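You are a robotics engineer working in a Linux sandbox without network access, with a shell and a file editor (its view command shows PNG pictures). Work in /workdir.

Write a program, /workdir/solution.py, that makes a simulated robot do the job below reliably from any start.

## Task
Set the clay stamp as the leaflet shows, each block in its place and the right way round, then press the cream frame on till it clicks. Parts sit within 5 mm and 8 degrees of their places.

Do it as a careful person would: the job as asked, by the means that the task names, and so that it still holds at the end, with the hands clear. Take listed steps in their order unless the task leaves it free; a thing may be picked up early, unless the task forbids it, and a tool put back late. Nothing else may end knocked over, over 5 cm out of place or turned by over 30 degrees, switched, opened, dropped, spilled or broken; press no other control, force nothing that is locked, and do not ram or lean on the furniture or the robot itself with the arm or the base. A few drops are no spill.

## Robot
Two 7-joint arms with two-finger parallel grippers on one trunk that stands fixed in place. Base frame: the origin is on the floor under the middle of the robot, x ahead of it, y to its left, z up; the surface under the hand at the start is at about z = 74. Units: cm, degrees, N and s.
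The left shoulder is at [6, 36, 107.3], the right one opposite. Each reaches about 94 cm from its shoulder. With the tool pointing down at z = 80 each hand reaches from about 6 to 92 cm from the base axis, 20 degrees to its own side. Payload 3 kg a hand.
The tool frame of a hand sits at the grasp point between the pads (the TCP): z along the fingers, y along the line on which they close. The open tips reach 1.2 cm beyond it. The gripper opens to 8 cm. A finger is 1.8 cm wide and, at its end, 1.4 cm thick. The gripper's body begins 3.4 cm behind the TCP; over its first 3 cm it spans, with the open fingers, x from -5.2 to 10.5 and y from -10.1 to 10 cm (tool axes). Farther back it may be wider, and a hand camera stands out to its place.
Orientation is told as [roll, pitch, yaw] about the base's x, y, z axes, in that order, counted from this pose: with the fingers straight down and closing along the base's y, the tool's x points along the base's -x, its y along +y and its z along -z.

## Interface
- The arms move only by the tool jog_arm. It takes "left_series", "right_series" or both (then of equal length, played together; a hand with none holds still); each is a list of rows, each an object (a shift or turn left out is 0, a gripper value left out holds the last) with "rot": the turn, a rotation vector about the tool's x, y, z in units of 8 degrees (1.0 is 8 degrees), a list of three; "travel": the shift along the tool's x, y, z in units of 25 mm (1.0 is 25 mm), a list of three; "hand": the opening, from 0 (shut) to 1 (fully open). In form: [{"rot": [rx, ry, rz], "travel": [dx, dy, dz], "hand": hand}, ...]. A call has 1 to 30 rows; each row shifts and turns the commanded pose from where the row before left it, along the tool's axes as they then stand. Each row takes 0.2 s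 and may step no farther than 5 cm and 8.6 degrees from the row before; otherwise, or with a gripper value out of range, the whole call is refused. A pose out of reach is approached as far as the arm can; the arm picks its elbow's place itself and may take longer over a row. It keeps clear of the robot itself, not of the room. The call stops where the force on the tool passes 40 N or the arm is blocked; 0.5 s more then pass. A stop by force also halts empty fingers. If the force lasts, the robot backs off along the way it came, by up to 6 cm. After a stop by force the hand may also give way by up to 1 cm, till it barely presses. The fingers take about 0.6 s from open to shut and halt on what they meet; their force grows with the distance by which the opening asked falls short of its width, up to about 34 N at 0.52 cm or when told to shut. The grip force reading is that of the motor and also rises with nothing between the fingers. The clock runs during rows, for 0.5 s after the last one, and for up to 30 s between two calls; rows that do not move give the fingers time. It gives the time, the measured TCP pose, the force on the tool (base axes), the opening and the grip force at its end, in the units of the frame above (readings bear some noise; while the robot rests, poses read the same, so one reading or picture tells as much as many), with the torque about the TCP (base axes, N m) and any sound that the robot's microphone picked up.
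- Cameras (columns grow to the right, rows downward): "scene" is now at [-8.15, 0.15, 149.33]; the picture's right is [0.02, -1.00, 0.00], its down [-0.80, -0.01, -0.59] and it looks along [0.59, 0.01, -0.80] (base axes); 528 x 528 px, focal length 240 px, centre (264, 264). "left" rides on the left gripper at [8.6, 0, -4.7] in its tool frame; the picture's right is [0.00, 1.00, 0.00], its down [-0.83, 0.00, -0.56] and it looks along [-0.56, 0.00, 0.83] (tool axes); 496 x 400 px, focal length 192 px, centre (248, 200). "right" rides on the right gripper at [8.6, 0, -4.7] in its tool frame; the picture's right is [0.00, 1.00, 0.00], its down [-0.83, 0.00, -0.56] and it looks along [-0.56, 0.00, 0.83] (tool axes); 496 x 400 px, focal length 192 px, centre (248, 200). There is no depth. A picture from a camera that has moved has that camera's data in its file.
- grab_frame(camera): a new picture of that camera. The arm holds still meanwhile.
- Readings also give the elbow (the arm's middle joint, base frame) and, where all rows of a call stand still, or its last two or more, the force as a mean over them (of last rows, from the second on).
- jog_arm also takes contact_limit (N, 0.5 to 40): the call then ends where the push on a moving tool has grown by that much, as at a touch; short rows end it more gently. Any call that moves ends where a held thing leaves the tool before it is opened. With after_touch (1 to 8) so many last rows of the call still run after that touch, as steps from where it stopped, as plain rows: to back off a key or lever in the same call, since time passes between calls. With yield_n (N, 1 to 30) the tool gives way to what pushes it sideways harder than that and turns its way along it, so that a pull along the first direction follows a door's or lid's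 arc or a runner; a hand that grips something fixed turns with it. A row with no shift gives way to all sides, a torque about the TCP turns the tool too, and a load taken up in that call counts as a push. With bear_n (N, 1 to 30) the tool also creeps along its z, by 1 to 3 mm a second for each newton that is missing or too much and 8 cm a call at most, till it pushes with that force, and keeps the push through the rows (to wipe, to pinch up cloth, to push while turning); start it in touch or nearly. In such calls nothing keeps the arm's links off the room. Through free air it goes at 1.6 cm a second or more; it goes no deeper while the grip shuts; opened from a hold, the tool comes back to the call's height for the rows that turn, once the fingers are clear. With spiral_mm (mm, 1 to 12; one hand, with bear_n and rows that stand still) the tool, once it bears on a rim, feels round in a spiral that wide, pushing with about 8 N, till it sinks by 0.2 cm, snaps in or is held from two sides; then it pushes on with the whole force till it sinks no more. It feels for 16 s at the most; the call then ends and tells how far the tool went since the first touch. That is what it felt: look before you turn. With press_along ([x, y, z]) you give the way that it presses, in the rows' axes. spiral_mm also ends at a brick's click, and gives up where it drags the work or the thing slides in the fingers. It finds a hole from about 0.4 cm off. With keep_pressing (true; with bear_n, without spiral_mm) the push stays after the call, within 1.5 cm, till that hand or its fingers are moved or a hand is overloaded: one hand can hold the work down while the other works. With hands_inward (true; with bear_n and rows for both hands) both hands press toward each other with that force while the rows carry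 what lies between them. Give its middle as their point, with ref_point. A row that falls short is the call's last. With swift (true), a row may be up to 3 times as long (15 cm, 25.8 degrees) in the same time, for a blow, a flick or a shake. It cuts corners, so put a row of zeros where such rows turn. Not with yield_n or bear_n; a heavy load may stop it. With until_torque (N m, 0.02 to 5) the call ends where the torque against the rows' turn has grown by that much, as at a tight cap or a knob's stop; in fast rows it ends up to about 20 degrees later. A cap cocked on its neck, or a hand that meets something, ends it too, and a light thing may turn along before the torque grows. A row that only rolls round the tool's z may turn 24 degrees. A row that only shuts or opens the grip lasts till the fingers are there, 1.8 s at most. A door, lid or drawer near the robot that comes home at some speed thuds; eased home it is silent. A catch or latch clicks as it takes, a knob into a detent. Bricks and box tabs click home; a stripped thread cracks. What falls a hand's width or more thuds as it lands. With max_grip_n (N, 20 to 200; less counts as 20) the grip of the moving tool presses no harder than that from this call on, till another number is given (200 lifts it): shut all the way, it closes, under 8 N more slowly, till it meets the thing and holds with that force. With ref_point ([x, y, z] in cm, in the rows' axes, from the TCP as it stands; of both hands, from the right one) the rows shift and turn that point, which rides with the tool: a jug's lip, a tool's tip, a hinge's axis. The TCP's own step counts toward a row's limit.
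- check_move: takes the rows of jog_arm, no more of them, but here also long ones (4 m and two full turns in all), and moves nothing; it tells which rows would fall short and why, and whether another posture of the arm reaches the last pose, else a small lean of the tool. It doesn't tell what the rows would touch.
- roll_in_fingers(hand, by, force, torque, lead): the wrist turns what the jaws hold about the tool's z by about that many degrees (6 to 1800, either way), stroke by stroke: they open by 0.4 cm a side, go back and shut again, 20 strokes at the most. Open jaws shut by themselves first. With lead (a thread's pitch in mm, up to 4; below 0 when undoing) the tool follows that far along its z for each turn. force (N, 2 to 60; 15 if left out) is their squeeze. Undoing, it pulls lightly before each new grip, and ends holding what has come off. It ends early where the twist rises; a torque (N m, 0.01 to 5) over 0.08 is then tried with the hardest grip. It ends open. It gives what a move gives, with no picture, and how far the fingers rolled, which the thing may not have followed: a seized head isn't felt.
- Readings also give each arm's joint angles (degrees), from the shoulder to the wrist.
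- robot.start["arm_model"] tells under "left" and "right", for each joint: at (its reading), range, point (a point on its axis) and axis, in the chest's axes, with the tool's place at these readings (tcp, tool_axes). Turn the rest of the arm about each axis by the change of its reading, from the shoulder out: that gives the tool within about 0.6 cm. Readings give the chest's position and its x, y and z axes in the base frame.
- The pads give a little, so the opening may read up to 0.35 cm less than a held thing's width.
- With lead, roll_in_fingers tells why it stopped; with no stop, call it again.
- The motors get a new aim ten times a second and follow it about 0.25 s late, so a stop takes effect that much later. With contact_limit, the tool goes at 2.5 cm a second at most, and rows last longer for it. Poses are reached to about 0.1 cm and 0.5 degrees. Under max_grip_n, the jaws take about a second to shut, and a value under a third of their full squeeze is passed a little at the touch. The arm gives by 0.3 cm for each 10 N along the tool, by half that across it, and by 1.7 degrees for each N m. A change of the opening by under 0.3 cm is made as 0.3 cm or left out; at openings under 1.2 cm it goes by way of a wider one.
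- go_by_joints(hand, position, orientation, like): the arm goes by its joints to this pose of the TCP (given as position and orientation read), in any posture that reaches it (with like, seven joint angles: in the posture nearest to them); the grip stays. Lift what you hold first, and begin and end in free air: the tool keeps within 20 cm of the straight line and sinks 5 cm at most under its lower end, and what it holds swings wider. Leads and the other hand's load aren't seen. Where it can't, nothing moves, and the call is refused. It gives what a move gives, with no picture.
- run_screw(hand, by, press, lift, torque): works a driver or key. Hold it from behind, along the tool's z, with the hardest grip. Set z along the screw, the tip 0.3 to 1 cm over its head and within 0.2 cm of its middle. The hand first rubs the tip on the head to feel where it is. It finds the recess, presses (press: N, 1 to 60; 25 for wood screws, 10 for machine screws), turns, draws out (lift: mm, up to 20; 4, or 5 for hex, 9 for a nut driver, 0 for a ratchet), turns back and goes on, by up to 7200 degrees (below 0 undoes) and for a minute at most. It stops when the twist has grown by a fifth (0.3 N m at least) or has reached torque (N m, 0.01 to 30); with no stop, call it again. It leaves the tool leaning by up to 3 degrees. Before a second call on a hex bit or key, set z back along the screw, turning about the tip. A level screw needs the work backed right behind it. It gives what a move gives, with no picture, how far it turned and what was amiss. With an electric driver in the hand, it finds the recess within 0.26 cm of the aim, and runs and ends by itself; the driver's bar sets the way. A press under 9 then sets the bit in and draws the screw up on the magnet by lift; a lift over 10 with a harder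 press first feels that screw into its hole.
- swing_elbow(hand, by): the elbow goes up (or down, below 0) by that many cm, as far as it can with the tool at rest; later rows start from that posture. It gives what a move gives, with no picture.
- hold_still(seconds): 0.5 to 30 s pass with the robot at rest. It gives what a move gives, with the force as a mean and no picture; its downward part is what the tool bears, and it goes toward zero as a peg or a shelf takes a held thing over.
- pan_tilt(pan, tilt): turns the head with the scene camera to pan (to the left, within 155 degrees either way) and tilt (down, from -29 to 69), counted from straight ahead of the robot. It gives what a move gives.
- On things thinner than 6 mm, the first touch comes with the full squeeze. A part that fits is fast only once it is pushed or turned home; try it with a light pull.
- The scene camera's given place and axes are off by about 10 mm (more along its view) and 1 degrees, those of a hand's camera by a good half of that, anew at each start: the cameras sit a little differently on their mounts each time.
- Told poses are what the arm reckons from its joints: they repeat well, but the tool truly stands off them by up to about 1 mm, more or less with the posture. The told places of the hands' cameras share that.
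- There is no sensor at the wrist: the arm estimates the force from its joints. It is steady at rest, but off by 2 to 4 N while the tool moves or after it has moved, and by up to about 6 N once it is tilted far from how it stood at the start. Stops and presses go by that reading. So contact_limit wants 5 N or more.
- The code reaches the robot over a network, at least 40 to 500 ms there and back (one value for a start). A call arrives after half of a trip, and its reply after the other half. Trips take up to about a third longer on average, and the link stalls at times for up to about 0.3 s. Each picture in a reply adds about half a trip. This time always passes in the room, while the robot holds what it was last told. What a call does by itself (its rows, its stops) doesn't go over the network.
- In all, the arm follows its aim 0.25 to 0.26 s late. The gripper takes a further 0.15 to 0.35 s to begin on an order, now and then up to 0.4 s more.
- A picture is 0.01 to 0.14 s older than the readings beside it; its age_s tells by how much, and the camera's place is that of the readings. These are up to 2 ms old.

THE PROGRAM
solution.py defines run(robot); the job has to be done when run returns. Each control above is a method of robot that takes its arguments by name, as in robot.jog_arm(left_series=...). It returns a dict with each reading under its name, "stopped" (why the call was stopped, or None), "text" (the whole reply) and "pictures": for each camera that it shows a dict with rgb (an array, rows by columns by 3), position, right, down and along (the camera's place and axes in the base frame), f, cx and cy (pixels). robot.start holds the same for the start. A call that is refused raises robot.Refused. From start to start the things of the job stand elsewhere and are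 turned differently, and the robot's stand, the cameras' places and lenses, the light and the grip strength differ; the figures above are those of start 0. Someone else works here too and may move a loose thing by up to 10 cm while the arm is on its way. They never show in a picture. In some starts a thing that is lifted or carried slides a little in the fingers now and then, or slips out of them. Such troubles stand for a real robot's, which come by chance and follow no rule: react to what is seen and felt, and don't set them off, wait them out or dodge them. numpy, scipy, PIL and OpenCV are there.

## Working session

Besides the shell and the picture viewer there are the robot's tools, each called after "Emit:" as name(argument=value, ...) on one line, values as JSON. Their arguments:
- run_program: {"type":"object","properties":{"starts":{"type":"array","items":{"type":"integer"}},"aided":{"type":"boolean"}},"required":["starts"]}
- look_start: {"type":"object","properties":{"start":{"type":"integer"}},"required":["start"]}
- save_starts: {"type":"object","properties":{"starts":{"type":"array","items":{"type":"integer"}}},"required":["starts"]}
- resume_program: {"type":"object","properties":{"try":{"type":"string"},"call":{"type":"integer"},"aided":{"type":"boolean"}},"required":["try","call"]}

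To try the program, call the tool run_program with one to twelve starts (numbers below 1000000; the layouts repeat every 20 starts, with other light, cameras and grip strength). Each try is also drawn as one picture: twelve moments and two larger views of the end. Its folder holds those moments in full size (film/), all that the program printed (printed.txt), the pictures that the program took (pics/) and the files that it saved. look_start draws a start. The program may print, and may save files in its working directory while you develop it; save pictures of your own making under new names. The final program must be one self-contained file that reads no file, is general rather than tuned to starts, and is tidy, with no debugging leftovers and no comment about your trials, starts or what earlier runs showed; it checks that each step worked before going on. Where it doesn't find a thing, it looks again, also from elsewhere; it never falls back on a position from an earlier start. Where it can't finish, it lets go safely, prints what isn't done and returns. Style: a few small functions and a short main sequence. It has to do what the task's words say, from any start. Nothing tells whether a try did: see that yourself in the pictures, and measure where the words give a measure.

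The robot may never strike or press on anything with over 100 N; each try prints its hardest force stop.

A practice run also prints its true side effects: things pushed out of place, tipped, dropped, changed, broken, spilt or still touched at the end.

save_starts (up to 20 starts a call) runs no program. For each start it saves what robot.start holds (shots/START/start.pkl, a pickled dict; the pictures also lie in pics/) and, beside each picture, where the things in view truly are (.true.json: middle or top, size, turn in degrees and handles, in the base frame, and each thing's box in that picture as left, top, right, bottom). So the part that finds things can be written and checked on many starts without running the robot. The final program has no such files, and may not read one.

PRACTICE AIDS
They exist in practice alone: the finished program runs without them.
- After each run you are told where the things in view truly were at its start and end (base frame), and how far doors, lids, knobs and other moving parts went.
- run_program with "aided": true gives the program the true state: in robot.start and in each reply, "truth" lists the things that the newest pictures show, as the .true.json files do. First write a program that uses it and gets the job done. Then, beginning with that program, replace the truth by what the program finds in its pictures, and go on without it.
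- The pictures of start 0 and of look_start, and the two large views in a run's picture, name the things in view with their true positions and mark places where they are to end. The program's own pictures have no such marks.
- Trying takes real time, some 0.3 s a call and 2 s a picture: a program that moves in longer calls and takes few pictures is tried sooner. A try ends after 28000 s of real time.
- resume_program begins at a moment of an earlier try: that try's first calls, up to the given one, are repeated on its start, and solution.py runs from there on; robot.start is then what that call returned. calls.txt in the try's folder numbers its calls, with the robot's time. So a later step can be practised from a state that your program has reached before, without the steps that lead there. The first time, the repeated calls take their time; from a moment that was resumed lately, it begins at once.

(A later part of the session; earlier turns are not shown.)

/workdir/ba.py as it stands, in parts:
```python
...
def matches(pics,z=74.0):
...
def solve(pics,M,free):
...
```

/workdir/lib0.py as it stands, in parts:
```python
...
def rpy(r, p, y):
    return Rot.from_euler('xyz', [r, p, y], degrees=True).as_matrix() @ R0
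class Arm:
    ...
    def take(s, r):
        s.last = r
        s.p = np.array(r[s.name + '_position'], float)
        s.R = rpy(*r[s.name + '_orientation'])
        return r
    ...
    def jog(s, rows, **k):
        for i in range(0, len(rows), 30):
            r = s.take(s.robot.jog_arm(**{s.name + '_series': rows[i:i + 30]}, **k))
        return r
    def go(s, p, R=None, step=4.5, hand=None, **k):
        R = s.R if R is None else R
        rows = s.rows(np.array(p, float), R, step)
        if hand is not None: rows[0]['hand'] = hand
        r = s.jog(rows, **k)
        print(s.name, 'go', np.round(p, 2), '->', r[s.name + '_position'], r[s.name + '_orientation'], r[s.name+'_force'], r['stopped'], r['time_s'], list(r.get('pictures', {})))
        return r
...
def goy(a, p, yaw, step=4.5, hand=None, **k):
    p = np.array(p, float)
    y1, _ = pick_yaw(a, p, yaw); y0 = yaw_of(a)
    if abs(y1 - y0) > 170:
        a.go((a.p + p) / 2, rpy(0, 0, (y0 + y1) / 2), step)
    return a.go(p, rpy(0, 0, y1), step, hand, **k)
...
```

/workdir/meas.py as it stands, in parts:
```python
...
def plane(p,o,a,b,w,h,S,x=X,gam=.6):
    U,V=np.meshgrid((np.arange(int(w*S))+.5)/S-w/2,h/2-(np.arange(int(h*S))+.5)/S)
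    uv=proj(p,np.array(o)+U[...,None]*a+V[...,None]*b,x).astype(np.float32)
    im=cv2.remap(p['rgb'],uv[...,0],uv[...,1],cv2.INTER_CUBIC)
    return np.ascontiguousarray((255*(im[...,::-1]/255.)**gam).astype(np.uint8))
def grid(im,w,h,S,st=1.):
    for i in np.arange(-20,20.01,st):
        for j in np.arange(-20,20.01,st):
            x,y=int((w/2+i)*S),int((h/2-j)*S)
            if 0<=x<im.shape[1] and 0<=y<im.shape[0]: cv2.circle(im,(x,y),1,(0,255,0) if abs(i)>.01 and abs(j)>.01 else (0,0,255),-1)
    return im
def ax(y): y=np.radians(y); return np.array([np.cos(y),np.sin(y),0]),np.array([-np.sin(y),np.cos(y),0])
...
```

Emit:
run_program(starts=[0])

```text
start 0: the program ran to its end; ended at 294 s after 215 calls; force stops 0; side effects: none; picture: runs/003_start0/film.png
truly, at the start (base frame, cm): steel stamp bed middle [50.1, -12.9, 75.6], turned -161.0 degrees; star block middle [61.3, 2.9, 75.6], turned -64.0 degrees; letter block middle [74.5, -45.2, 75.6], turned -86.0 degrees; letter block middle [67.9, 0.1, 75.6], turned -34.0 degrees; letter block middle [69.7, -40.0, 75.6], turned 155.0 degrees; letter block middle [84.3, 10.0, 75.6], turned 55.0 degrees; letter block middle [68.1, -24.9, 75.6], turned -99.0 degrees; letter block middle [57.3, -1.2, 75.6], turned -79.0 degrees; letter block middle [75.4, -24.3, 75.6], turned 175.0 degrees; letter block middle [66.7, 25.9, 75.6], turned 10.0 degrees; star block middle [50.9, -28.1, 75.6], turned 94.0 degrees; keeper frame middle [77.6, -6.4, 75.8], turned 80.0 degrees
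truly, at the end (base frame, cm): steel stamp bed middle [50.1, -12.9, 75.6], turned -161.0 degrees; star block middle [61.3, 2.9, 75.6], turned -64.0 degrees; letter block middle [74.5, -45.2, 75.6], turned -86.0 degrees; letter block middle [67.9, 0.1, 75.6], turned -34.0 degrees; letter block middle [79.0, -41.9, 75.6], turned 148.0 degrees; letter block middle [84.3, 10.0, 75.6], turned 55.0 degrees; letter block middle [68.1, -24.9, 75.6], turned -99.0 degrees; letter block middle [57.3, -1.2, 75.6], turned -79.0 degrees; letter block middle [75.4, -24.3, 75.6], turned 175.0 degrees; star block middle [50.9, -28.1, 75.6], turned 94.0 degrees; keeper frame middle [77.6, -6.4, 75.8], turned 80.0 degrees; frame rest middle [77.3, -5.6, 74.6], turned -92.0 degrees; stamp leaflet middle [99.3, -17.7, 87.3], turned -86.0 degrees
11, 79.94] [0.1, 0.1, -79.1] [0.6, 0.5, -1.2] None 209.3 []
left go [67.9  0.1 80. ] -> [67.93, 0.12, 79.92] [0.0, -0.1, 146.0] [0.9, 1.1, 0.3] None 213.2 []
left go [67.9  0.1 80. ] -> [67.95, 0.1, 80.04] [0.0, -0.2, -123.7] [0.9, 1.0, -0.9] None 217.3 []
left go [69.3  2.9 81. ] -> [69.3, 2.84, 81.05] [-0.1, 0.2, 0.0] [0.7, -0.6, 0.2] None 222.2 []
left go [61.3  2.9 80. ] -> [61.24, 2.99, 79.92] [0.2, 0.1, -64.1] [2.0, -0.1, -0.3] None 225.6 []
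left go [61.3  2.9 80. ] -> [61.3, 2.85, 80.09] [-0.1, 0.2, 26.1] [1.1, 0.7, -0.2] None 229.7 []
left go [61.3   2.88 80.04] -> [61.31, 2.82, 80.07] [0.5, 0.2, -64.0] [0.8, -0.2, -1.0] None 233.8 []
left go [61.3  2.9 80. ] -> [61.28, 2.95, 79.91] [0.2, -0.2, -154.1] [0.4, 0.5, 0.3] None 236.7 []
left go [65.3 -1.2 81. ] -> [65.28, -1.3, 80.93] [0.1, 0.2, 0.3] [1.2, -1.0, -0.1] None 242.4 []
left go [57.3 -1.2 80. ] -> [57.46, -1.07, 80.01] [0.2, 0.1, -79.2] [0.4, -0.2, 1.3] None 246.1 []
left go [57.3 -1.2 80. ] -> [57.22, -1.29, 80.02] [-0.1, 0.2, 11.1] [1.3, 1.5, -0.3] None 250.2 []
left go [57.26 -1.25 80.01] -> [57.24, -1.2, 79.99] [0.2, 0.0, -79.1] [1.2, 0.1, 0.3] None 254.2 []
left go [57.3 -1.2 80. ] -> [57.21, -1.26, 80.04] [-0.1, -0.1, -169.0] [-0.5, 0.3, -1.2] None 257.2 []
left go [ 50.1 -12.9  81. ] -> [50.11, -12.92, 80.98] [0.1, 0.0, -160.9] [0.9, 0.2, 0.0] None 259.7 []
left go [ 42.54 -15.5   85.  ] -> [42.54, -15.42, 85.02] [0.0, 0.0, -160.9] [1.6, 2.4, -0.3] None 261.8 []
left go [ 50.1 -12.9  81. ] -> [50.1, -13.01, 81.04] [-0.2, -0.1, -71.0] [0.9, -0.4, -0.5] None 265.9 []
left go [ 52.7  -20.46  85.  ] -> [52.75, -20.45, 84.97] [0.0, 0.1, -71.1] [0.5, 1.2, -0.2] None 268.0 []
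left go [ 50.1 -12.9  81. ] -> [50.04, -12.91, 81.09] [-0.1, -0.2, 19.4] [1.1, 0.1, -0.2] None 272.1 []
left go [ 57.66 -10.3   85.  ] -> [57.68, -10.38, 84.92] [0.3, 0.4, 18.4] [0.2, -0.5, -0.4] None 274.1 []
left go [ 61.21 -17.53  80.  ] -> [61.26, -17.52, 80.01] [0.4, -0.3, -71.0] [0.8, -0.1, 0.1] None 278.2 []
left go [ 44.19 -23.39  80.  ] -> [44.32, -23.41, 80.04] [0.3, 0.1, -70.5] [1.2, 0.5, -0.4] None 280.9 []
left go [77.6 -6.4 81. ] -> [72.7, -8.94, 80.62] [0.2, -0.3, -172.8] [-0.9, -0.6, -0.3] None 285.2 []
left go [69.72 -5.01 85.  ] -> [69.68, -4.96, 84.95] [-0.2, 0.1, 169.9] [0.3, -0.9, -0.5] None 287.7 []
left go [77.6 -6.4 81. ] -> [74.92, -5.86, 82.43] [0.1, 0.1, -129.9] [0.7, 0.1, -0.1] None 291.2 []
left go [77.6 -6.4 81. ] -> [74.97, -5.75, 82.23] [0.2, 0.1, -117.8] [-0.3, -0.2, -0.5] None 293.3 []
```

```bash
cd /workdir; grep -n "left go" runs/003_start0/printed.txt | sed -n 1,12p | cut -c1-120; cat > cal3.py <<'EOF'
import pickle,numpy as np
from ba import *
d=pickle.load(open('runs/003_start0/explore.pkl','rb'))
X={}
for side in ('right','left'):
    pics=[v['pictures'][side] for v in d.values() if side in v['pictures']]
    M=matches(pics)
    solve(pics,M,[0,1,2,3,4,5,6,7,10]);solve(pics,M,[0,1,2,3,4,5,10]); X[side]=solve(pics,M,[0,1,2,3,4,5])[:6]
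pickle.dump(X,open('cal0.pkl','wb'))
EOF
python3 cal3.py
```

```text
1:left go [ 45  45 100] -> [44.92, 45.03, 100.03] [-0.2, 0.1, -0.1] [-0.3, 0.0, -0.4] None 1.8 []
48:left go [74.7 25.9 81. ] -> [74.8, 25.99, 80.92] [0.2, 0.2, 0.0] [1.2, 0.5, -0.3] None 175.3 []
49:left go [66.7 25.9 80. ] -> [66.72, 25.94, 80.04] [-0.1, -0.5, 10.2] [1.4, 1.6, 0.0] None 177.4 []
50:left go [66.71 25.92 80.02] -> [66.68, 25.97, 79.95] [-0.3, 0.2, -80.3] [0.8, 0.5, -0.5] None 181.5 []
51:left go [66.7 25.9 80. ] -> [66.75, 25.84, 79.98] [0.0, 0.0, -170.1] [0.5, 1.2, -1.3] None 184.4 []
52:left go [66.7 25.9 80. ] -> [66.65, 25.93, 79.98] [0.0, -0.4, -79.5] [0.9, 1.0, 0.6] None 188.5 []
53:left go [77.37  6.   81.  ] -> [77.34, 6.07, 80.92] [-0.3, -0.1, -150.3] [1.0, 0.5, 0.1] None 192.0 []
54:left go [75.9  0.1 81. ] -> [76.01, 0.0, 80.98] [0.3, -0.1, 0.6] [0.5, 1.1, -0.9] None 197.4 []
55:left go [67.9  0.1 80. ] -> [67.85, 0.14, 79.95] [-0.1, -0.2, -34.8] [1.2, -0.1, -1.1] None 200.1 []
56:left go [67.9  0.1 80. ] -> [67.93, 0.1, 79.91] [-0.2, 0.0, 56.4] [0.8, 0.4, 1.0] None 204.2 []
57:left go [67.92  0.1  79.96] -> [67.91, 0.11, 79.94] [0.1, 0.1, -79.1] [0.6, 0.5, -1.2] None 209.3 []
58:left go [67.9  0.1 80. ] -> [67.93, 0.12, 79.92] [0.0, -0.1, 146.0] [0.9, 1.1, 0.3] None 213.2 []
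1909 inl 1233 1367 med 0.037 t [ 0.049 -0.467 -0.188] r [-0.291  0.052 -0.644] rest [ 2.400e-03  3.000e-04  0.000e+00  0.000e+00 -3.035e-01]
1909 inl 1227 1366 med 0.0373 t [ 0.047 -0.46  -0.16 ] r [-0.264  0.059 -0.645] rest [ 0.      0.      0.      0.     -0.3016]
1909 inl 1229 1366 med 0.0375 t [ 0.048 -0.29  -0.409] r [-0.263  0.058 -0.645] rest [0. 0. 0. 0. 0.]
1808 inl 889 1001 med 0.0313 t [-0.215 -0.152 -0.282] r [ 0.057 -0.072  0.062] rest [0.0004 0.0003 0.     0.     0.1557]
1808 inl 889 1001 med 0.0313 t [-0.215 -0.153 -0.275] r [ 0.065 -0.073  0.062] rest [0.     0.     0.     0.     0.1519]
1808 inl 888 1001 med 0.031 t [-0.216 -0.238 -0.15 ] r [ 0.064 -0.072  0.061] rest [0. 0. 0. 0. 0.]
```

```bash
cd /workdir; cat > m2.py <<'EOF'
from meas import *
d=pickle.load(open('runs/003_start0/explore.pkl','rb')); XX=pickle.load(open('cal0.pkl','rb'))
B = {'S1':(61.3,2.9,-64),'C':(74.5,-45.2,-86),'R':(67.9,.1,-34),'E':(69.7,-40,155),'A':(84.3,10,55),'T':(68.1,-24.9,-99),'I':(57.3,-1.2,-79),'V':(75.4,-24.3,175),'O':(66.7,25.9,10),'S2':(50.9,-28.1,94)}
def get(n):
    s=list(d[n]['pictures'])[0]; return d[n]['pictures'][s],XX[s]
if __name__=='__main__':
    ims=[]
    for n,(x,y,w) in B.items():
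        p,X=get(n+'_top'); a,b=ax(w)
        ims.append(grid(plane(p,[x,y,77.15],a,b,3,3.6,100,X,.8),3,3.6,100,.5))
    cv2.imwrite('tmp/a.png',np.vstack([np.hstack(ims[:5]),np.hstack(ims[5:])]))
EOF
python3 m2.py
```

```text
(no output)
```

View /workdir/tmp/a.png

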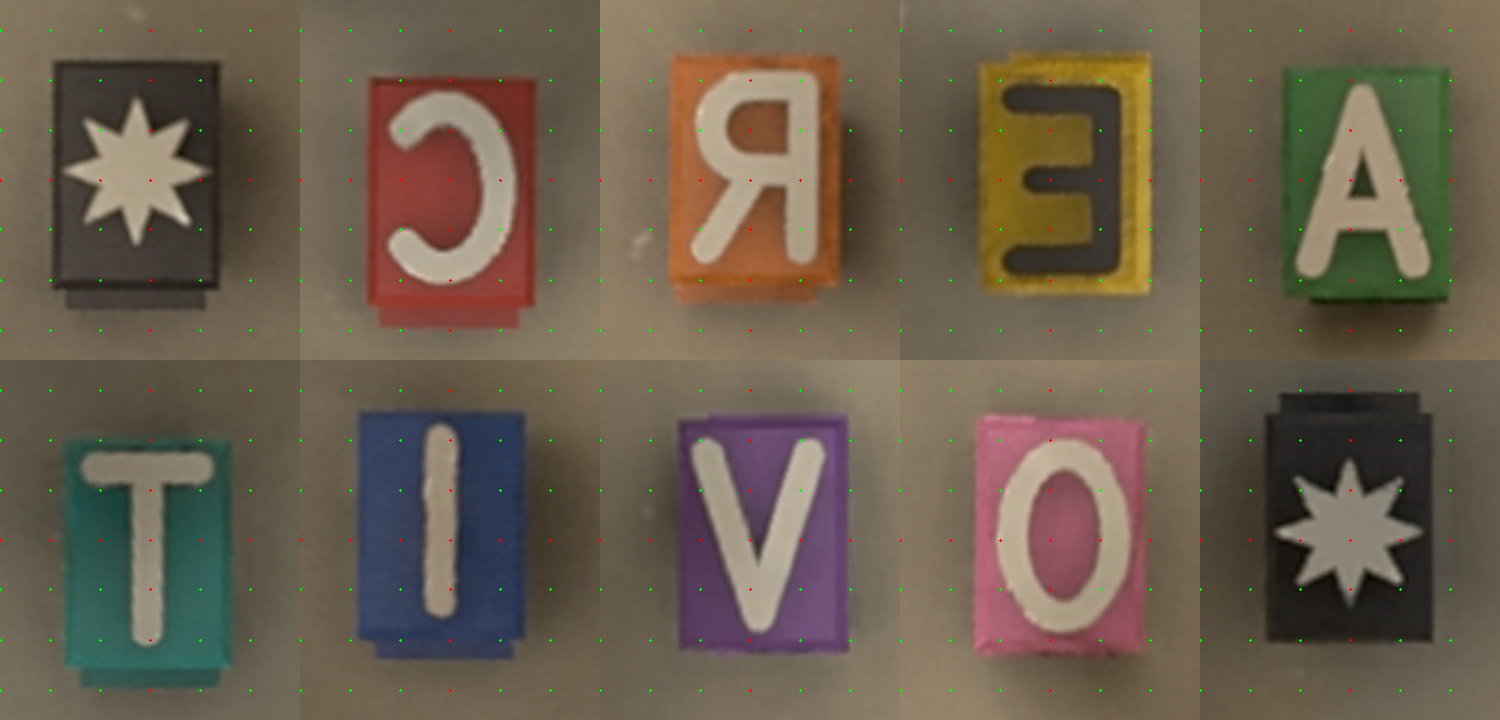

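```bash
cd /workdir; cat lib0.py > solution.py; cat >> solution.py <<'EOF'
B = {'S1':(61.3,2.9,-64),'C':(74.5,-45.2,-86),'R':(67.9,.1,-34),'E':(69.7,-40,155),'A':(84.3,10,55),'T':(68.1,-24.9,-99),'I':(57.3,-1.2,-79),'V':(75.4,-24.3,175),'O':(66.7,25.9,10),'S2':(50.9,-28.1,94)}
def run(robot):
    L, R = Arm(robot, 'left'), Arm(robot, 'right')
    out = {}
    def snap(a, n):
        r = robot.grab_frame(camera=a.name); out[n] = r
        pickle.dump(out, open('explore.pkl', 'wb'))
    def show(t, r): print(t, r['right_position'], r['right_orientation'], r['right_force'], r['right_moment'], r['right_opening'], r['right_grip_force'], r['stopped'], r['time_s'], r.get('sound'))
    L.go([45, 45, 100], rpy(0, 0, 0))
    c = np.array([50.9, -28.1, 0])
    goy(R, c + [0, 0, 80], 94, hand=.45)
    for i in range(3): show('zero', R.jog([{}]))
    for i in range(4): goy(R, c + [0, 0, 80], 94)
    for i in range(4): show('step', R.jog([{'travel': [.02, 0, 0]}]))
    for i in range(2): goy(R, c + [0, 0, 80], 94)
    snap(R, 'pre')
    goy(R, c + [0, 0, 76.3], 94); goy(R, c + [0, 0, 76.3], 94); snap(R, 'around')
    r = R.jog([{'hand': 0}]); show('grip', r); print(r['text']); snap(R, 'grip')
    goy(R, c + [0, 0, 81.5], 94); snap(R, 'lift')
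    bed = np.array([50.1, -12.9, 0]); a, b = ax(-161)
    goy(R, bed + a * 7.6 + [0, 0, 81.5], -161);  goy(R, bed + a * 7.6 + [0, 0, 81.5], -161); snap(R, 'hover')
    goy(R, bed + a * 7.6 + [0, 0, 78.8], -161);  goy(R, bed + a * 7.6 + [0, 0, 78.8], -161); snap(R, 'low')
    r = goy(R, bed + a * 7.6 + [0, 0, 76.9], -161, step=.2, contact_limit=6); print(r['text']); snap(R, 'in')
    show('hold', R.take(robot.hold_still(seconds=.5)))
    show('up', R.jog([{'travel': [0, 0, -.1]}]))
    for i in range(10):
        show('slide', R.jog([{'travel': [-.04, 0, 0]}, {}, {}]))
        if np.linalg.norm(R.last['right_force'][:2]) > 9: break
    snap(R, 'slid')
    show('open', R.jog([{'hand': .4}])); snap(R, 'open')
    R.go(R.p + [0, 0, 5]); snap(R, 'after')
EOF
```

```text
(no output)
```

Emit:
run_program(starts=[0])

```text
start 0: the program ran to its end; ended at 42 s after 47 calls; force stops 0; side effects: none; picture: runs/004_start0/film.png
truly, at the start (base frame, cm): steel stamp bed middle [50.1, -12.9, 75.6], turned -161.0 degrees; star block middle [61.3, 2.9, 75.6], turned -64.0 degrees; letter block middle [74.5, -45.2, 75.6], turned -86.0 degrees; letter block middle [67.9, 0.1, 75.6], turned -34.0 degrees; letter block middle [69.7, -40.0, 75.6], turned 155.0 degrees; letter block middle [84.3, 10.0, 75.6], turned 55.0 degrees; letter block middle [68.1, -24.9, 75.6], turned -99.0 degrees; letter block middle [57.3, -1.2, 75.6], turned -79.0 degrees; letter block middle [75.4, -24.3, 75.6], turned 175.0 degrees; letter block middle [66.7, 25.9, 75.6], turned 10.0 degrees; star block middle [50.9, -28.1, 75.6], turned 94.0 degrees; keeper frame middle [77.6, -6.4, 75.8], turned 80.0 degrees
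truly, at the end (base frame, cm): steel stamp bed middle [50.1, -12.9, 75.6], turned -161.0 degrees; star block middle [61.3, 2.9, 75.6], turned -64.0 degrees; letter block middle [67.9, 0.1, 75.6], turned -34.0 degrees; letter block middle [84.3, 10.0, 75.6], turned 55.0 degrees; letter block middle [68.1, -24.9, 75.6], turned -99.0 degrees; letter block middle [57.3, -1.2, 75.6], turned -79.0 degrees; letter block middle [75.4, -24.3, 75.6], turned 175.0 degrees; letter block middle [66.7, 25.9, 75.6], turned 10.0 degrees; star block middle [42.5, -15.6, 76.8], turned -161.0 degrees; keeper frame middle [77.6, -6.4, 75.8], turned 80.0 degrees; frame rest middle [77.3, -5.6, 74.6], turned -92.0 degrees; small clay petal middle [72.8, 57.8, 77.5], turned -90.0 degrees; small clay petal middle [72.8, 66.0, 77.5], turned -90.0 degrees; clay candle seat middle [79.7, 55.2, 76.1], turned -90.0 degrees
d): the force on the tool changed by as much as was asked; the commanded pose now lies on the row's line, as far along as the tool got 26.8 []
time_s: 26.8
left_position: [44.94, 45.04, 99.98]
left_orientation: [0.0, 0.1, 0.0]
left_force: [-0.2, 1.0, 0.8]
left_moment: [-0.16, 0.07, 0.15]
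left_opening: 8.0
left_grip_force: 0.1
left_joint angles: [-1.0, -20.5, -12.2, 151.2, -5.6, 49.1, -8.7]
left_elbow: [2.41, 37.69, 139.7]
right_position: [42.93, -15.34, 77.53]
right_orientation: [-0.1, -0.3, -161.4]
right_force: [0.3, 2.1, 1.7]
right_moment: [-0.25, 0.04, 0.17]
right_opening: 2.34
right_grip_force: 33.5
right_joint angles: [0.9, 21.6, 21.6, 148.0, -32.8, 14.3, -145.3]
right_elbow: [24.72, -32.7, 133.9]
right joints allow a turn about the tool's z of: [340.0, -90.0]
chest position: [-0.01, 0.0, 107.31]
chest axes: [[1.0, 0.0, 0.0], [0.0, 1.0, 0.0], [0.0, 0.0, 1.0]]
head pan, tilt: [1.0, 53.6]
stopped in row 9 (right hand): the force on the tool changed by as much as was asked; the commanded pose now lies on the row's line, as far along as the tool got
hold [42.93, -15.34, 77.53] [-0.1, -0.3, -161.4] [0.2, 2.0, 1.9] [-0.25, 0.05, 0.17] 2.34 34.0 None 27.9 None
up [42.91, -15.34, 77.79] [-0.1, -0.3, -161.4] [0.7, 2.0, -0.1] [-0.28, 0.08, 0.13] 2.34 34.6 None 28.7 None
slide [42.83, -15.44, 77.78] [-0.1, -0.3, -161.4] [0.7, 2.2, 0.3] [-0.31, 0.07, 0.12] 2.34 34.1 None 29.8 None
slide [42.75, -15.43, 77.77] [-0.1, -0.3, -161.4] [1.0, 1.8, -0.3] [-0.26, 0.13, 0.11] 2.34 34.2 None 31.0 None
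slide [42.64, -15.44, 77.78] [-0.1, -0.3, -161.4] [1.2, 2.1, -0.1] [-0.26, 0.15, 0.06] 2.34 33.9 None 32.1 None
slide [42.53, -15.46, 77.78] [0.0, -0.3, -161.4] [1.1, 1.2, -0.4] [-0.24, 0.08, 0.06] 2.34 34.1 None 33.3 None
slide [42.45, -15.58, 77.77] [-0.1, -0.3, -161.4] [0.8, 2.2, -0.8] [-0.24, 0.06, 0.07] 2.34 34.5 None 34.4 None
slide [42.42, -15.57, 77.78] [-0.1, -0.2, -161.4] [3.7, 2.4, -1.0] [-0.26, 0.07, 0.1] 2.34 33.8 None 35.6 None
slide [42.4, -15.55, 77.8] [-0.1, 0.0, -161.3] [6.1, 2.6, -1.3] [-0.18, 0.01, 0.14] 2.34 33.9 None 36.7 None
slide [42.41, -15.52, 77.83] [-0.2, 0.0, -161.3] [6.4, 4.3, -1.7] [-0.16, 0.0, 0.15] 2.34 33.8 None 37.9 None
slide [42.4, -15.52, 77.85] [0.1, 0.1, -161.2] [8.1, 5.3, -1.4] [-0.18, -0.1, 0.12] 2.34 33.9 None 39.0 None
open [42.41, -15.52, 77.85] [0.1, 0.1, -161.2] [0.5, 2.2, -0.9] [-0.24, 0.06, 0.06] 3.23 0.2 None 40.7 None
right go [ 42.41 -15.52  82.85] -> [42.06, -15.69, 82.73] [-0.1, -0.4, -161.2] [1.3, 0.6, -2.3] None 41.7 []
```

```bash
cd /workdir; grep -vE "^(left_|chest|head|right_(joint|elbow))" runs/004_start0/printed.txt | cut -c1-200; python3 - <<'EOF'
import pickle,cv2,numpy as np
d=pickle.load(open('/workdir/runs/004_start0/explore.pkl','rb'))
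def g(n): return cv2.resize(np.clip(255*(d[n]['pictures']['right']['rgb'][::-1,::-1,::-1][:300,123:373]/255.)**.7,0,255).astype(np.uint8),None,fx=1.5,fy=1.5,interpolation=cv2.INTER_CUBIC)
cv2.imwrite('/workdir/tmp/a.png',np.vstack([np.hstack([g(n) for n in ('around','grip','lift','hover')]),np.hstack([g(n) for n in ('low','in','slid','after')])]))
EOF
```

```text
left go [ 45  45 100] -> [44.99, 45.08, 99.97] [-0.2, 0.1, -0.1] [0.2, -0.1, -0.2] None 1.8 []
right go [ 50.9 -28.1  80. ] -> [50.89, -28.12, 79.91] [-0.1, 0.0, 94.3] [0.5, -2.0, 1.2] None 4.7 []
zero [50.88, -28.15, 79.94] [-0.1, 0.0, 94.1] [0.3, -1.6, 1.2] [0.16, 0.11, 0.13] 3.55 0.1 None 5.4 None
zero [50.89, -28.15, 79.94] [-0.1, 0.0, 94.1] [0.3, -1.6, 1.2] [0.17, 0.11, 0.12] 3.55 0.1 None 6.2 None
zero [50.89, -28.15, 79.94] [-0.1, 0.0, 94.1] [0.3, -1.5, 1.2] [0.16, 0.11, 0.13] 3.55 0.1 None 7.0 None
right go [ 50.9 -28.1  80. ] -> [50.91, -28.04, 80.03] [-0.1, 0.0, 94.1] [-0.4, -1.3, -0.5] None 7.7 []
right go [ 50.9 -28.1  80. ] -> [50.89, -28.14, 80.03] [-0.1, 0.0, 94.0] [-0.5, -0.2, -0.2] None 8.5 []
right go [ 50.9 -28.1  80. ] -> [50.9, -28.16, 79.91] [-0.1, 0.0, 94.1] [0.2, -0.2, -0.7] None 9.3 []
right go [ 50.9 -28.1  80. ] -> [50.93, -28.03, 80.04] [0.4, 0.0, 93.6] [-1.1, -0.1, 0.6] None 10.0 []
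step [50.93, -28.04, 80.04] [0.4, 0.0, 93.6] [-1.1, -0.1, 0.6] [-0.01, -0.07, 0.07] 3.55 0.0 None 10.8 None
step [50.91, -28.16, 80.03] [0.4, 0.0, 93.6] [-0.9, 0.2, 0.0] [-0.06, 0.02, 0.1] 3.55 0.0 None 11.5 None
step [50.92, -28.16, 80.04] [0.4, 0.0, 93.6] [-1.0, 0.1, -0.1] [-0.04, 0.01, 0.1] 3.55 0.1 None 12.3 None
step [50.93, -28.26, 80.04] [0.4, 0.0, 93.6] [-0.7, 0.8, 0.4] [-0.13, 0.04, 0.14] 3.55 0.1 None 13.0 None
right go [ 50.9 -28.1  80. ] -> [50.9, -28.1, 80.05] [-0.1, 0.0, 94.1] [-0.9, 1.3, 0.8] None 13.8 []
right go [ 50.9 -28.1  80. ] -> [50.89, -28.09, 79.94] [-0.1, 0.0, 94.1] [-1.1, 1.5, 0.9] None 14.5 []
right go [ 50.9 -28.1  76.3] -> [50.92, -28.12, 76.33] [0.2, 0.0, 94.0] [-0.8, 0.8, -0.1] None 15.4 []
right go [ 50.9 -28.1  76.3] -> [50.9, -28.12, 76.35] [0.2, 0.0, 94.0] [-0.8, 0.8, 0.2] None 16.3 []
grip [50.89, -28.12, 76.35] [-0.3, 0.0, 94.0] [-1.0, 0.9, 0.5] [0.02, -0.13, 0.03] 2.34 34.1 None 17.6 None
time_s: 17.6
right_position: [50.89, -28.12, 76.35]
right_orientation: [-0.3, 0.0, 94.0]
right_force: [-1.0, 0.9, 0.5]
right_mean force: [-0.9, 0.97, 0.46]
right_moment: [0.02, -0.13, 0.03]
right_opening: 2.34
right_grip_force: 34.1
right joints allow a turn about the tool's z of: [250.0, -170.0]
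right go [ 50.9 -28.1  81.5] -> [50.88, -28.02, 81.4] [0.3, 0.0, 94.0] [0.6, 1.4, -1.3] None 18.6 []
right go [ 42.91 -15.37  81.5 ] -> [42.96, -15.39, 81.54] [0.0, 0.3, -161.4] [0.5, -1.9, -0.9] None 22.0 []
right go [ 42.91 -15.37  81.5 ] -> [42.97, -15.4, 81.53] [-0.2, -0.2, -161.0] [0.5, -1.1, -1.5] None 22.8 []
right go [ 42.91 -15.37  78.8 ] -> [42.8, -15.4, 78.73] [0.1, 0.2, -160.5] [0.7, -0.7, 0.7] None 23.7 []
right go [ 42.91 -15.37  78.8 ] -> [42.98, -15.39, 78.87] [0.0, 0.2, -161.0] [-0.4, -0.3, -0.3] None 24.5 []
right go [ 42.91 -15.37  76.9 ] -> [42.93, -15.34, 77.53] [-0.1, -0.3, -161.4] [0.3, 2.1, 1.7] stopped in row 9 (right hand): the force on the tool changed by as much as was asked; the commanded pose 
time_s: 26.8
right_position: [42.93, -15.34, 77.53]
right_orientation: [-0.1, -0.3, -161.4]
right_force: [0.3, 2.1, 1.7]
right_moment: [-0.25, 0.04, 0.17]
right_opening: 2.34
right_grip_force: 33.5
right joints allow a turn about the tool's z of: [340.0, -90.0]
stopped in row 9 (right hand): the force on the tool changed by as much as was asked; the commanded pose now lies on the row's line, as far along as the tool got
hold [42.93, -15.34, 77.53] [-0.1, -0.3, -161.4] [0.2, 2.0, 1.9] [-0.25, 0.05, 0.17] 2.34 34.0 None 27.9 None
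up [42.91, -15.34, 77.79] [-0.1, -0.3, -161.4] [0.7, 2.0, -0.1] [-0.28, 0.08, 0.13] 2.34 34.6 None 28.7 None
slide [42.83, -15.44, 77.78] [-0.1, -0.3, -161.4] [0.7, 2.2, 0.3] [-0.31, 0.07, 0.12] 2.34 34.1 None 29.8 None
slide [42.75, -15.43, 77.77] [-0.1, -0.3, -161.4] [1.0, 1.8, -0.3] [-0.26, 0.13, 0.11] 2.34 34.2 None 31.0 None
slide [42.64, -15.44, 77.78] [-0.1, -0.3, -161.4] [1.2, 2.1, -0.1] [-0.26, 0.15, 0.06] 2.34 33.9 None 32.1 None
slide [42.53, -15.46, 77.78] [0.0, -0.3, -161.4] [1.1, 1.2, -0.4] [-0.24, 0.08, 0.06] 2.34 34.1 None 33.3 None
slide [42.45, -15.58, 77.77] [-0.1, -0.3, -161.4] [0.8, 2.2, -0.8] [-0.24, 0.06, 0.07] 2.34 34.5 None 34.4 None
slide [42.42, -15.57, 77.78] [-0.1, -0.2, -161.4] [3.7, 2.4, -1.0] [-0.26, 0.07, 0.1] 2.34 33.8 None 35.6 None
slide [42.4, -15.55, 77.8] [-0.1, 0.0, -161.3] [6.1, 2.6, -1.3] [-0.18, 0.01, 0.14] 2.34 33.9 None 36.7 None
slide [42.41, -15.52, 77.83] [-0.2, 0.0, -161.3] [6.4, 4.3, -1.7] [-0.16, 0.0, 0.15] 2.34 33.8 None 37.9 None
slide [42.4, -15.52, 77.85] [0.1, 0.1, -161.2] [8.1, 5.3, -1.4] [-0.18, -0.1, 0.12] 2.34 33.9 None 39.0 None
open [42.41, -15.52, 77.85] [0.1, 0.1, -161.2] [0.5, 2.2, -0.9] [-0.24, 0.06, 0.06] 3.23 0.2 None 40.7 None
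right go [ 42.41 -15.52  82.85] -> [42.06, -15.69, 82.73] [-0.1, -0.4, -161.2] [1.3, 0.6, -2.3] None 41.7 []
```

View /workdir/tmp/a.png

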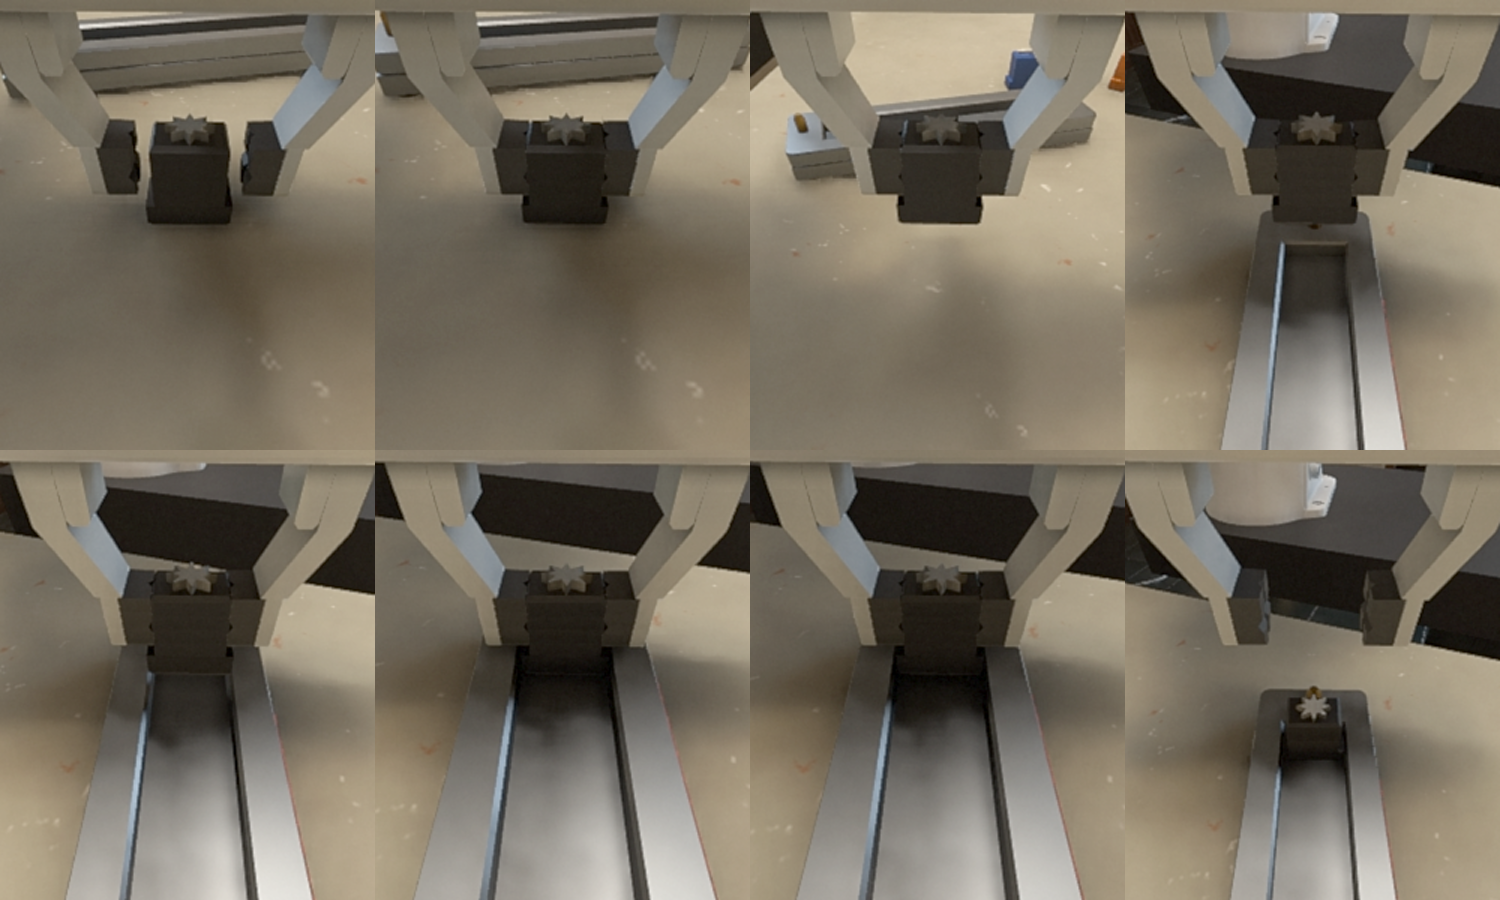

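```bash
cd /workdir; cat > lib1.py <<'EOF'
import numpy as np, pickle, cv2
from scipy.spatial.transform import Rotation as Rot
DOWN = np.diag([-1., 1., -1., 1.])
def frame(at=(0, 0, 0), turn=(0, 0, 0)):
    T = np.eye(4); T[:3, :3] = Rot.from_euler('xyz', turn, degrees=True).as_matrix(); T[:3, 3] = at
    return T
def wrap(a): return (a + 180) % 360 - 180
def heading(T): return np.degrees(np.arctan2(-T[0, 1], T[1, 1]))
class Arm:
    def __init__(s, robot, name):
        s.robot, s.name = robot, name
        s.side = 1 if name == 'left' else -1
        s.state = robot.start
        s.aim = s.pose
        s.log = {}
    def read(s, k): return s.state[f'{s.name}_{k}']
    @property
    def pose(s): return frame(s.read('position'), s.read('orientation')) @ DOWN
    def twist(s, T):
        mid = np.degrees(np.arctan2(T[1, 3] - 36 * s.side, T[0, 3] - 6)) - 45 * s.side
        return wrap(heading(T) - mid)
    def move(s, *goals, step=4.5, hand=None, **k):
        rows = []
        for goal in goals:
            a = s.aim
            turn = heading(goal) - heading(a)
            want = s.twist(goal) - s.twist(a)
            turn = want + wrap(turn - want)
            rest = Rot.from_matrix((frame(turn=(0, 0, turn)) @ a)[:3, :3].T @ goal[:3, :3]).as_rotvec()
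            n = int(max(np.linalg.norm(goal[:3, 3] - a[:3, 3]) / step, (abs(turn) + np.degrees(np.linalg.norm(rest))) / 8)) + 1
            for t in np.arange(1, n + 1) / n:
                T = frame(turn=(0, 0, turn * t)) @ a
                T[:3, :3] = T[:3, :3] @ Rot.from_rotvec(rest * t).as_matrix()
                T[:3, 3] = a[:3, 3] + t * (goal[:3, 3] - a[:3, 3])
                d = np.linalg.inv(s.aim) @ T
                rows.append({'travel': (d[:3, 3] / 2.5).tolist(), 'rot': (Rot.from_matrix(d[:3, :3]).as_rotvec(degrees=True) / 8).tolist()})
                s.aim = T
        if hand is not None: rows[0]['hand'] = hand / 8
        for i in range(0, len(rows), 30):
            s.state = s.robot.jog_arm(**{s.name + '_series': rows[i:i + 30]}, **k)
        e = np.linalg.inv(s.aim) @ s.pose
        print(s.name, np.round(s.aim[:3, 3], 1), round(heading(s.aim)), 'err', np.round(e[:3, 3], 2), Rot.from_matrix(e[:3, :3]).as_rotvec(degrees=True).round(1), s.read('joint angles'), s.state['stopped'], s.state['time_s'])
    def snap(s, n, cam=None):
        r = s.robot.grab_frame(camera=cam or s.name); s.log[s.name + '_' + n] = r
        return r
EOF
cat lib1.py > solution.py; cat >> solution.py <<'EOF'
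def run(robot):
    arms = [Arm(robot, 'left'), Arm(robot, 'right')]
    bed = [t for t in robot.start['truth'] if 'bed' in t['name']][0]
    B = frame([*bed['centre'][:2], 74], (0, 0, bed['yaw']))
    park = lambda a: a.move(frame((40, 42 * a.side, 100)) @ DOWN)
    for a in arms: park(a)
    robot.pan_tilt(pan=0, tilt=42)
    a.snap('scene', 'scene')
    for a in arms:
        a.move(frame((50, 22 * a.side, 103), (0, 25, 0)) @ DOWN); a.snap('sB')
        a.move(frame((66, 20 * a.side, 102), (0, 10, 0)) @ DOWN); a.snap('sC')
        a.move(frame((58, 12 * a.side, 98), (0, -10, 0)) @ DOWN); a.snap('sA')
        views = []
        for k, (back, z) in enumerate([(4, 13), (3, 8), (4, 13), (3, 8)]):
            views.append(B @ frame(turn=(0, 0, 90 * k)) @ frame((back, 0, z)) @ DOWN)
        views = sorted([v for v in views if abs(a.twist(v)) < 160], key=lambda v: a.side * -a.twist(v))
        for k, v in enumerate(views):
            a.move(v); a.snap(f'bed{k}')
        park(a)
    pickle.dump({**arms[0].log, **arms[1].log}, open('explore.pkl', 'wb'))
EOF
```

```text
(no output)
```

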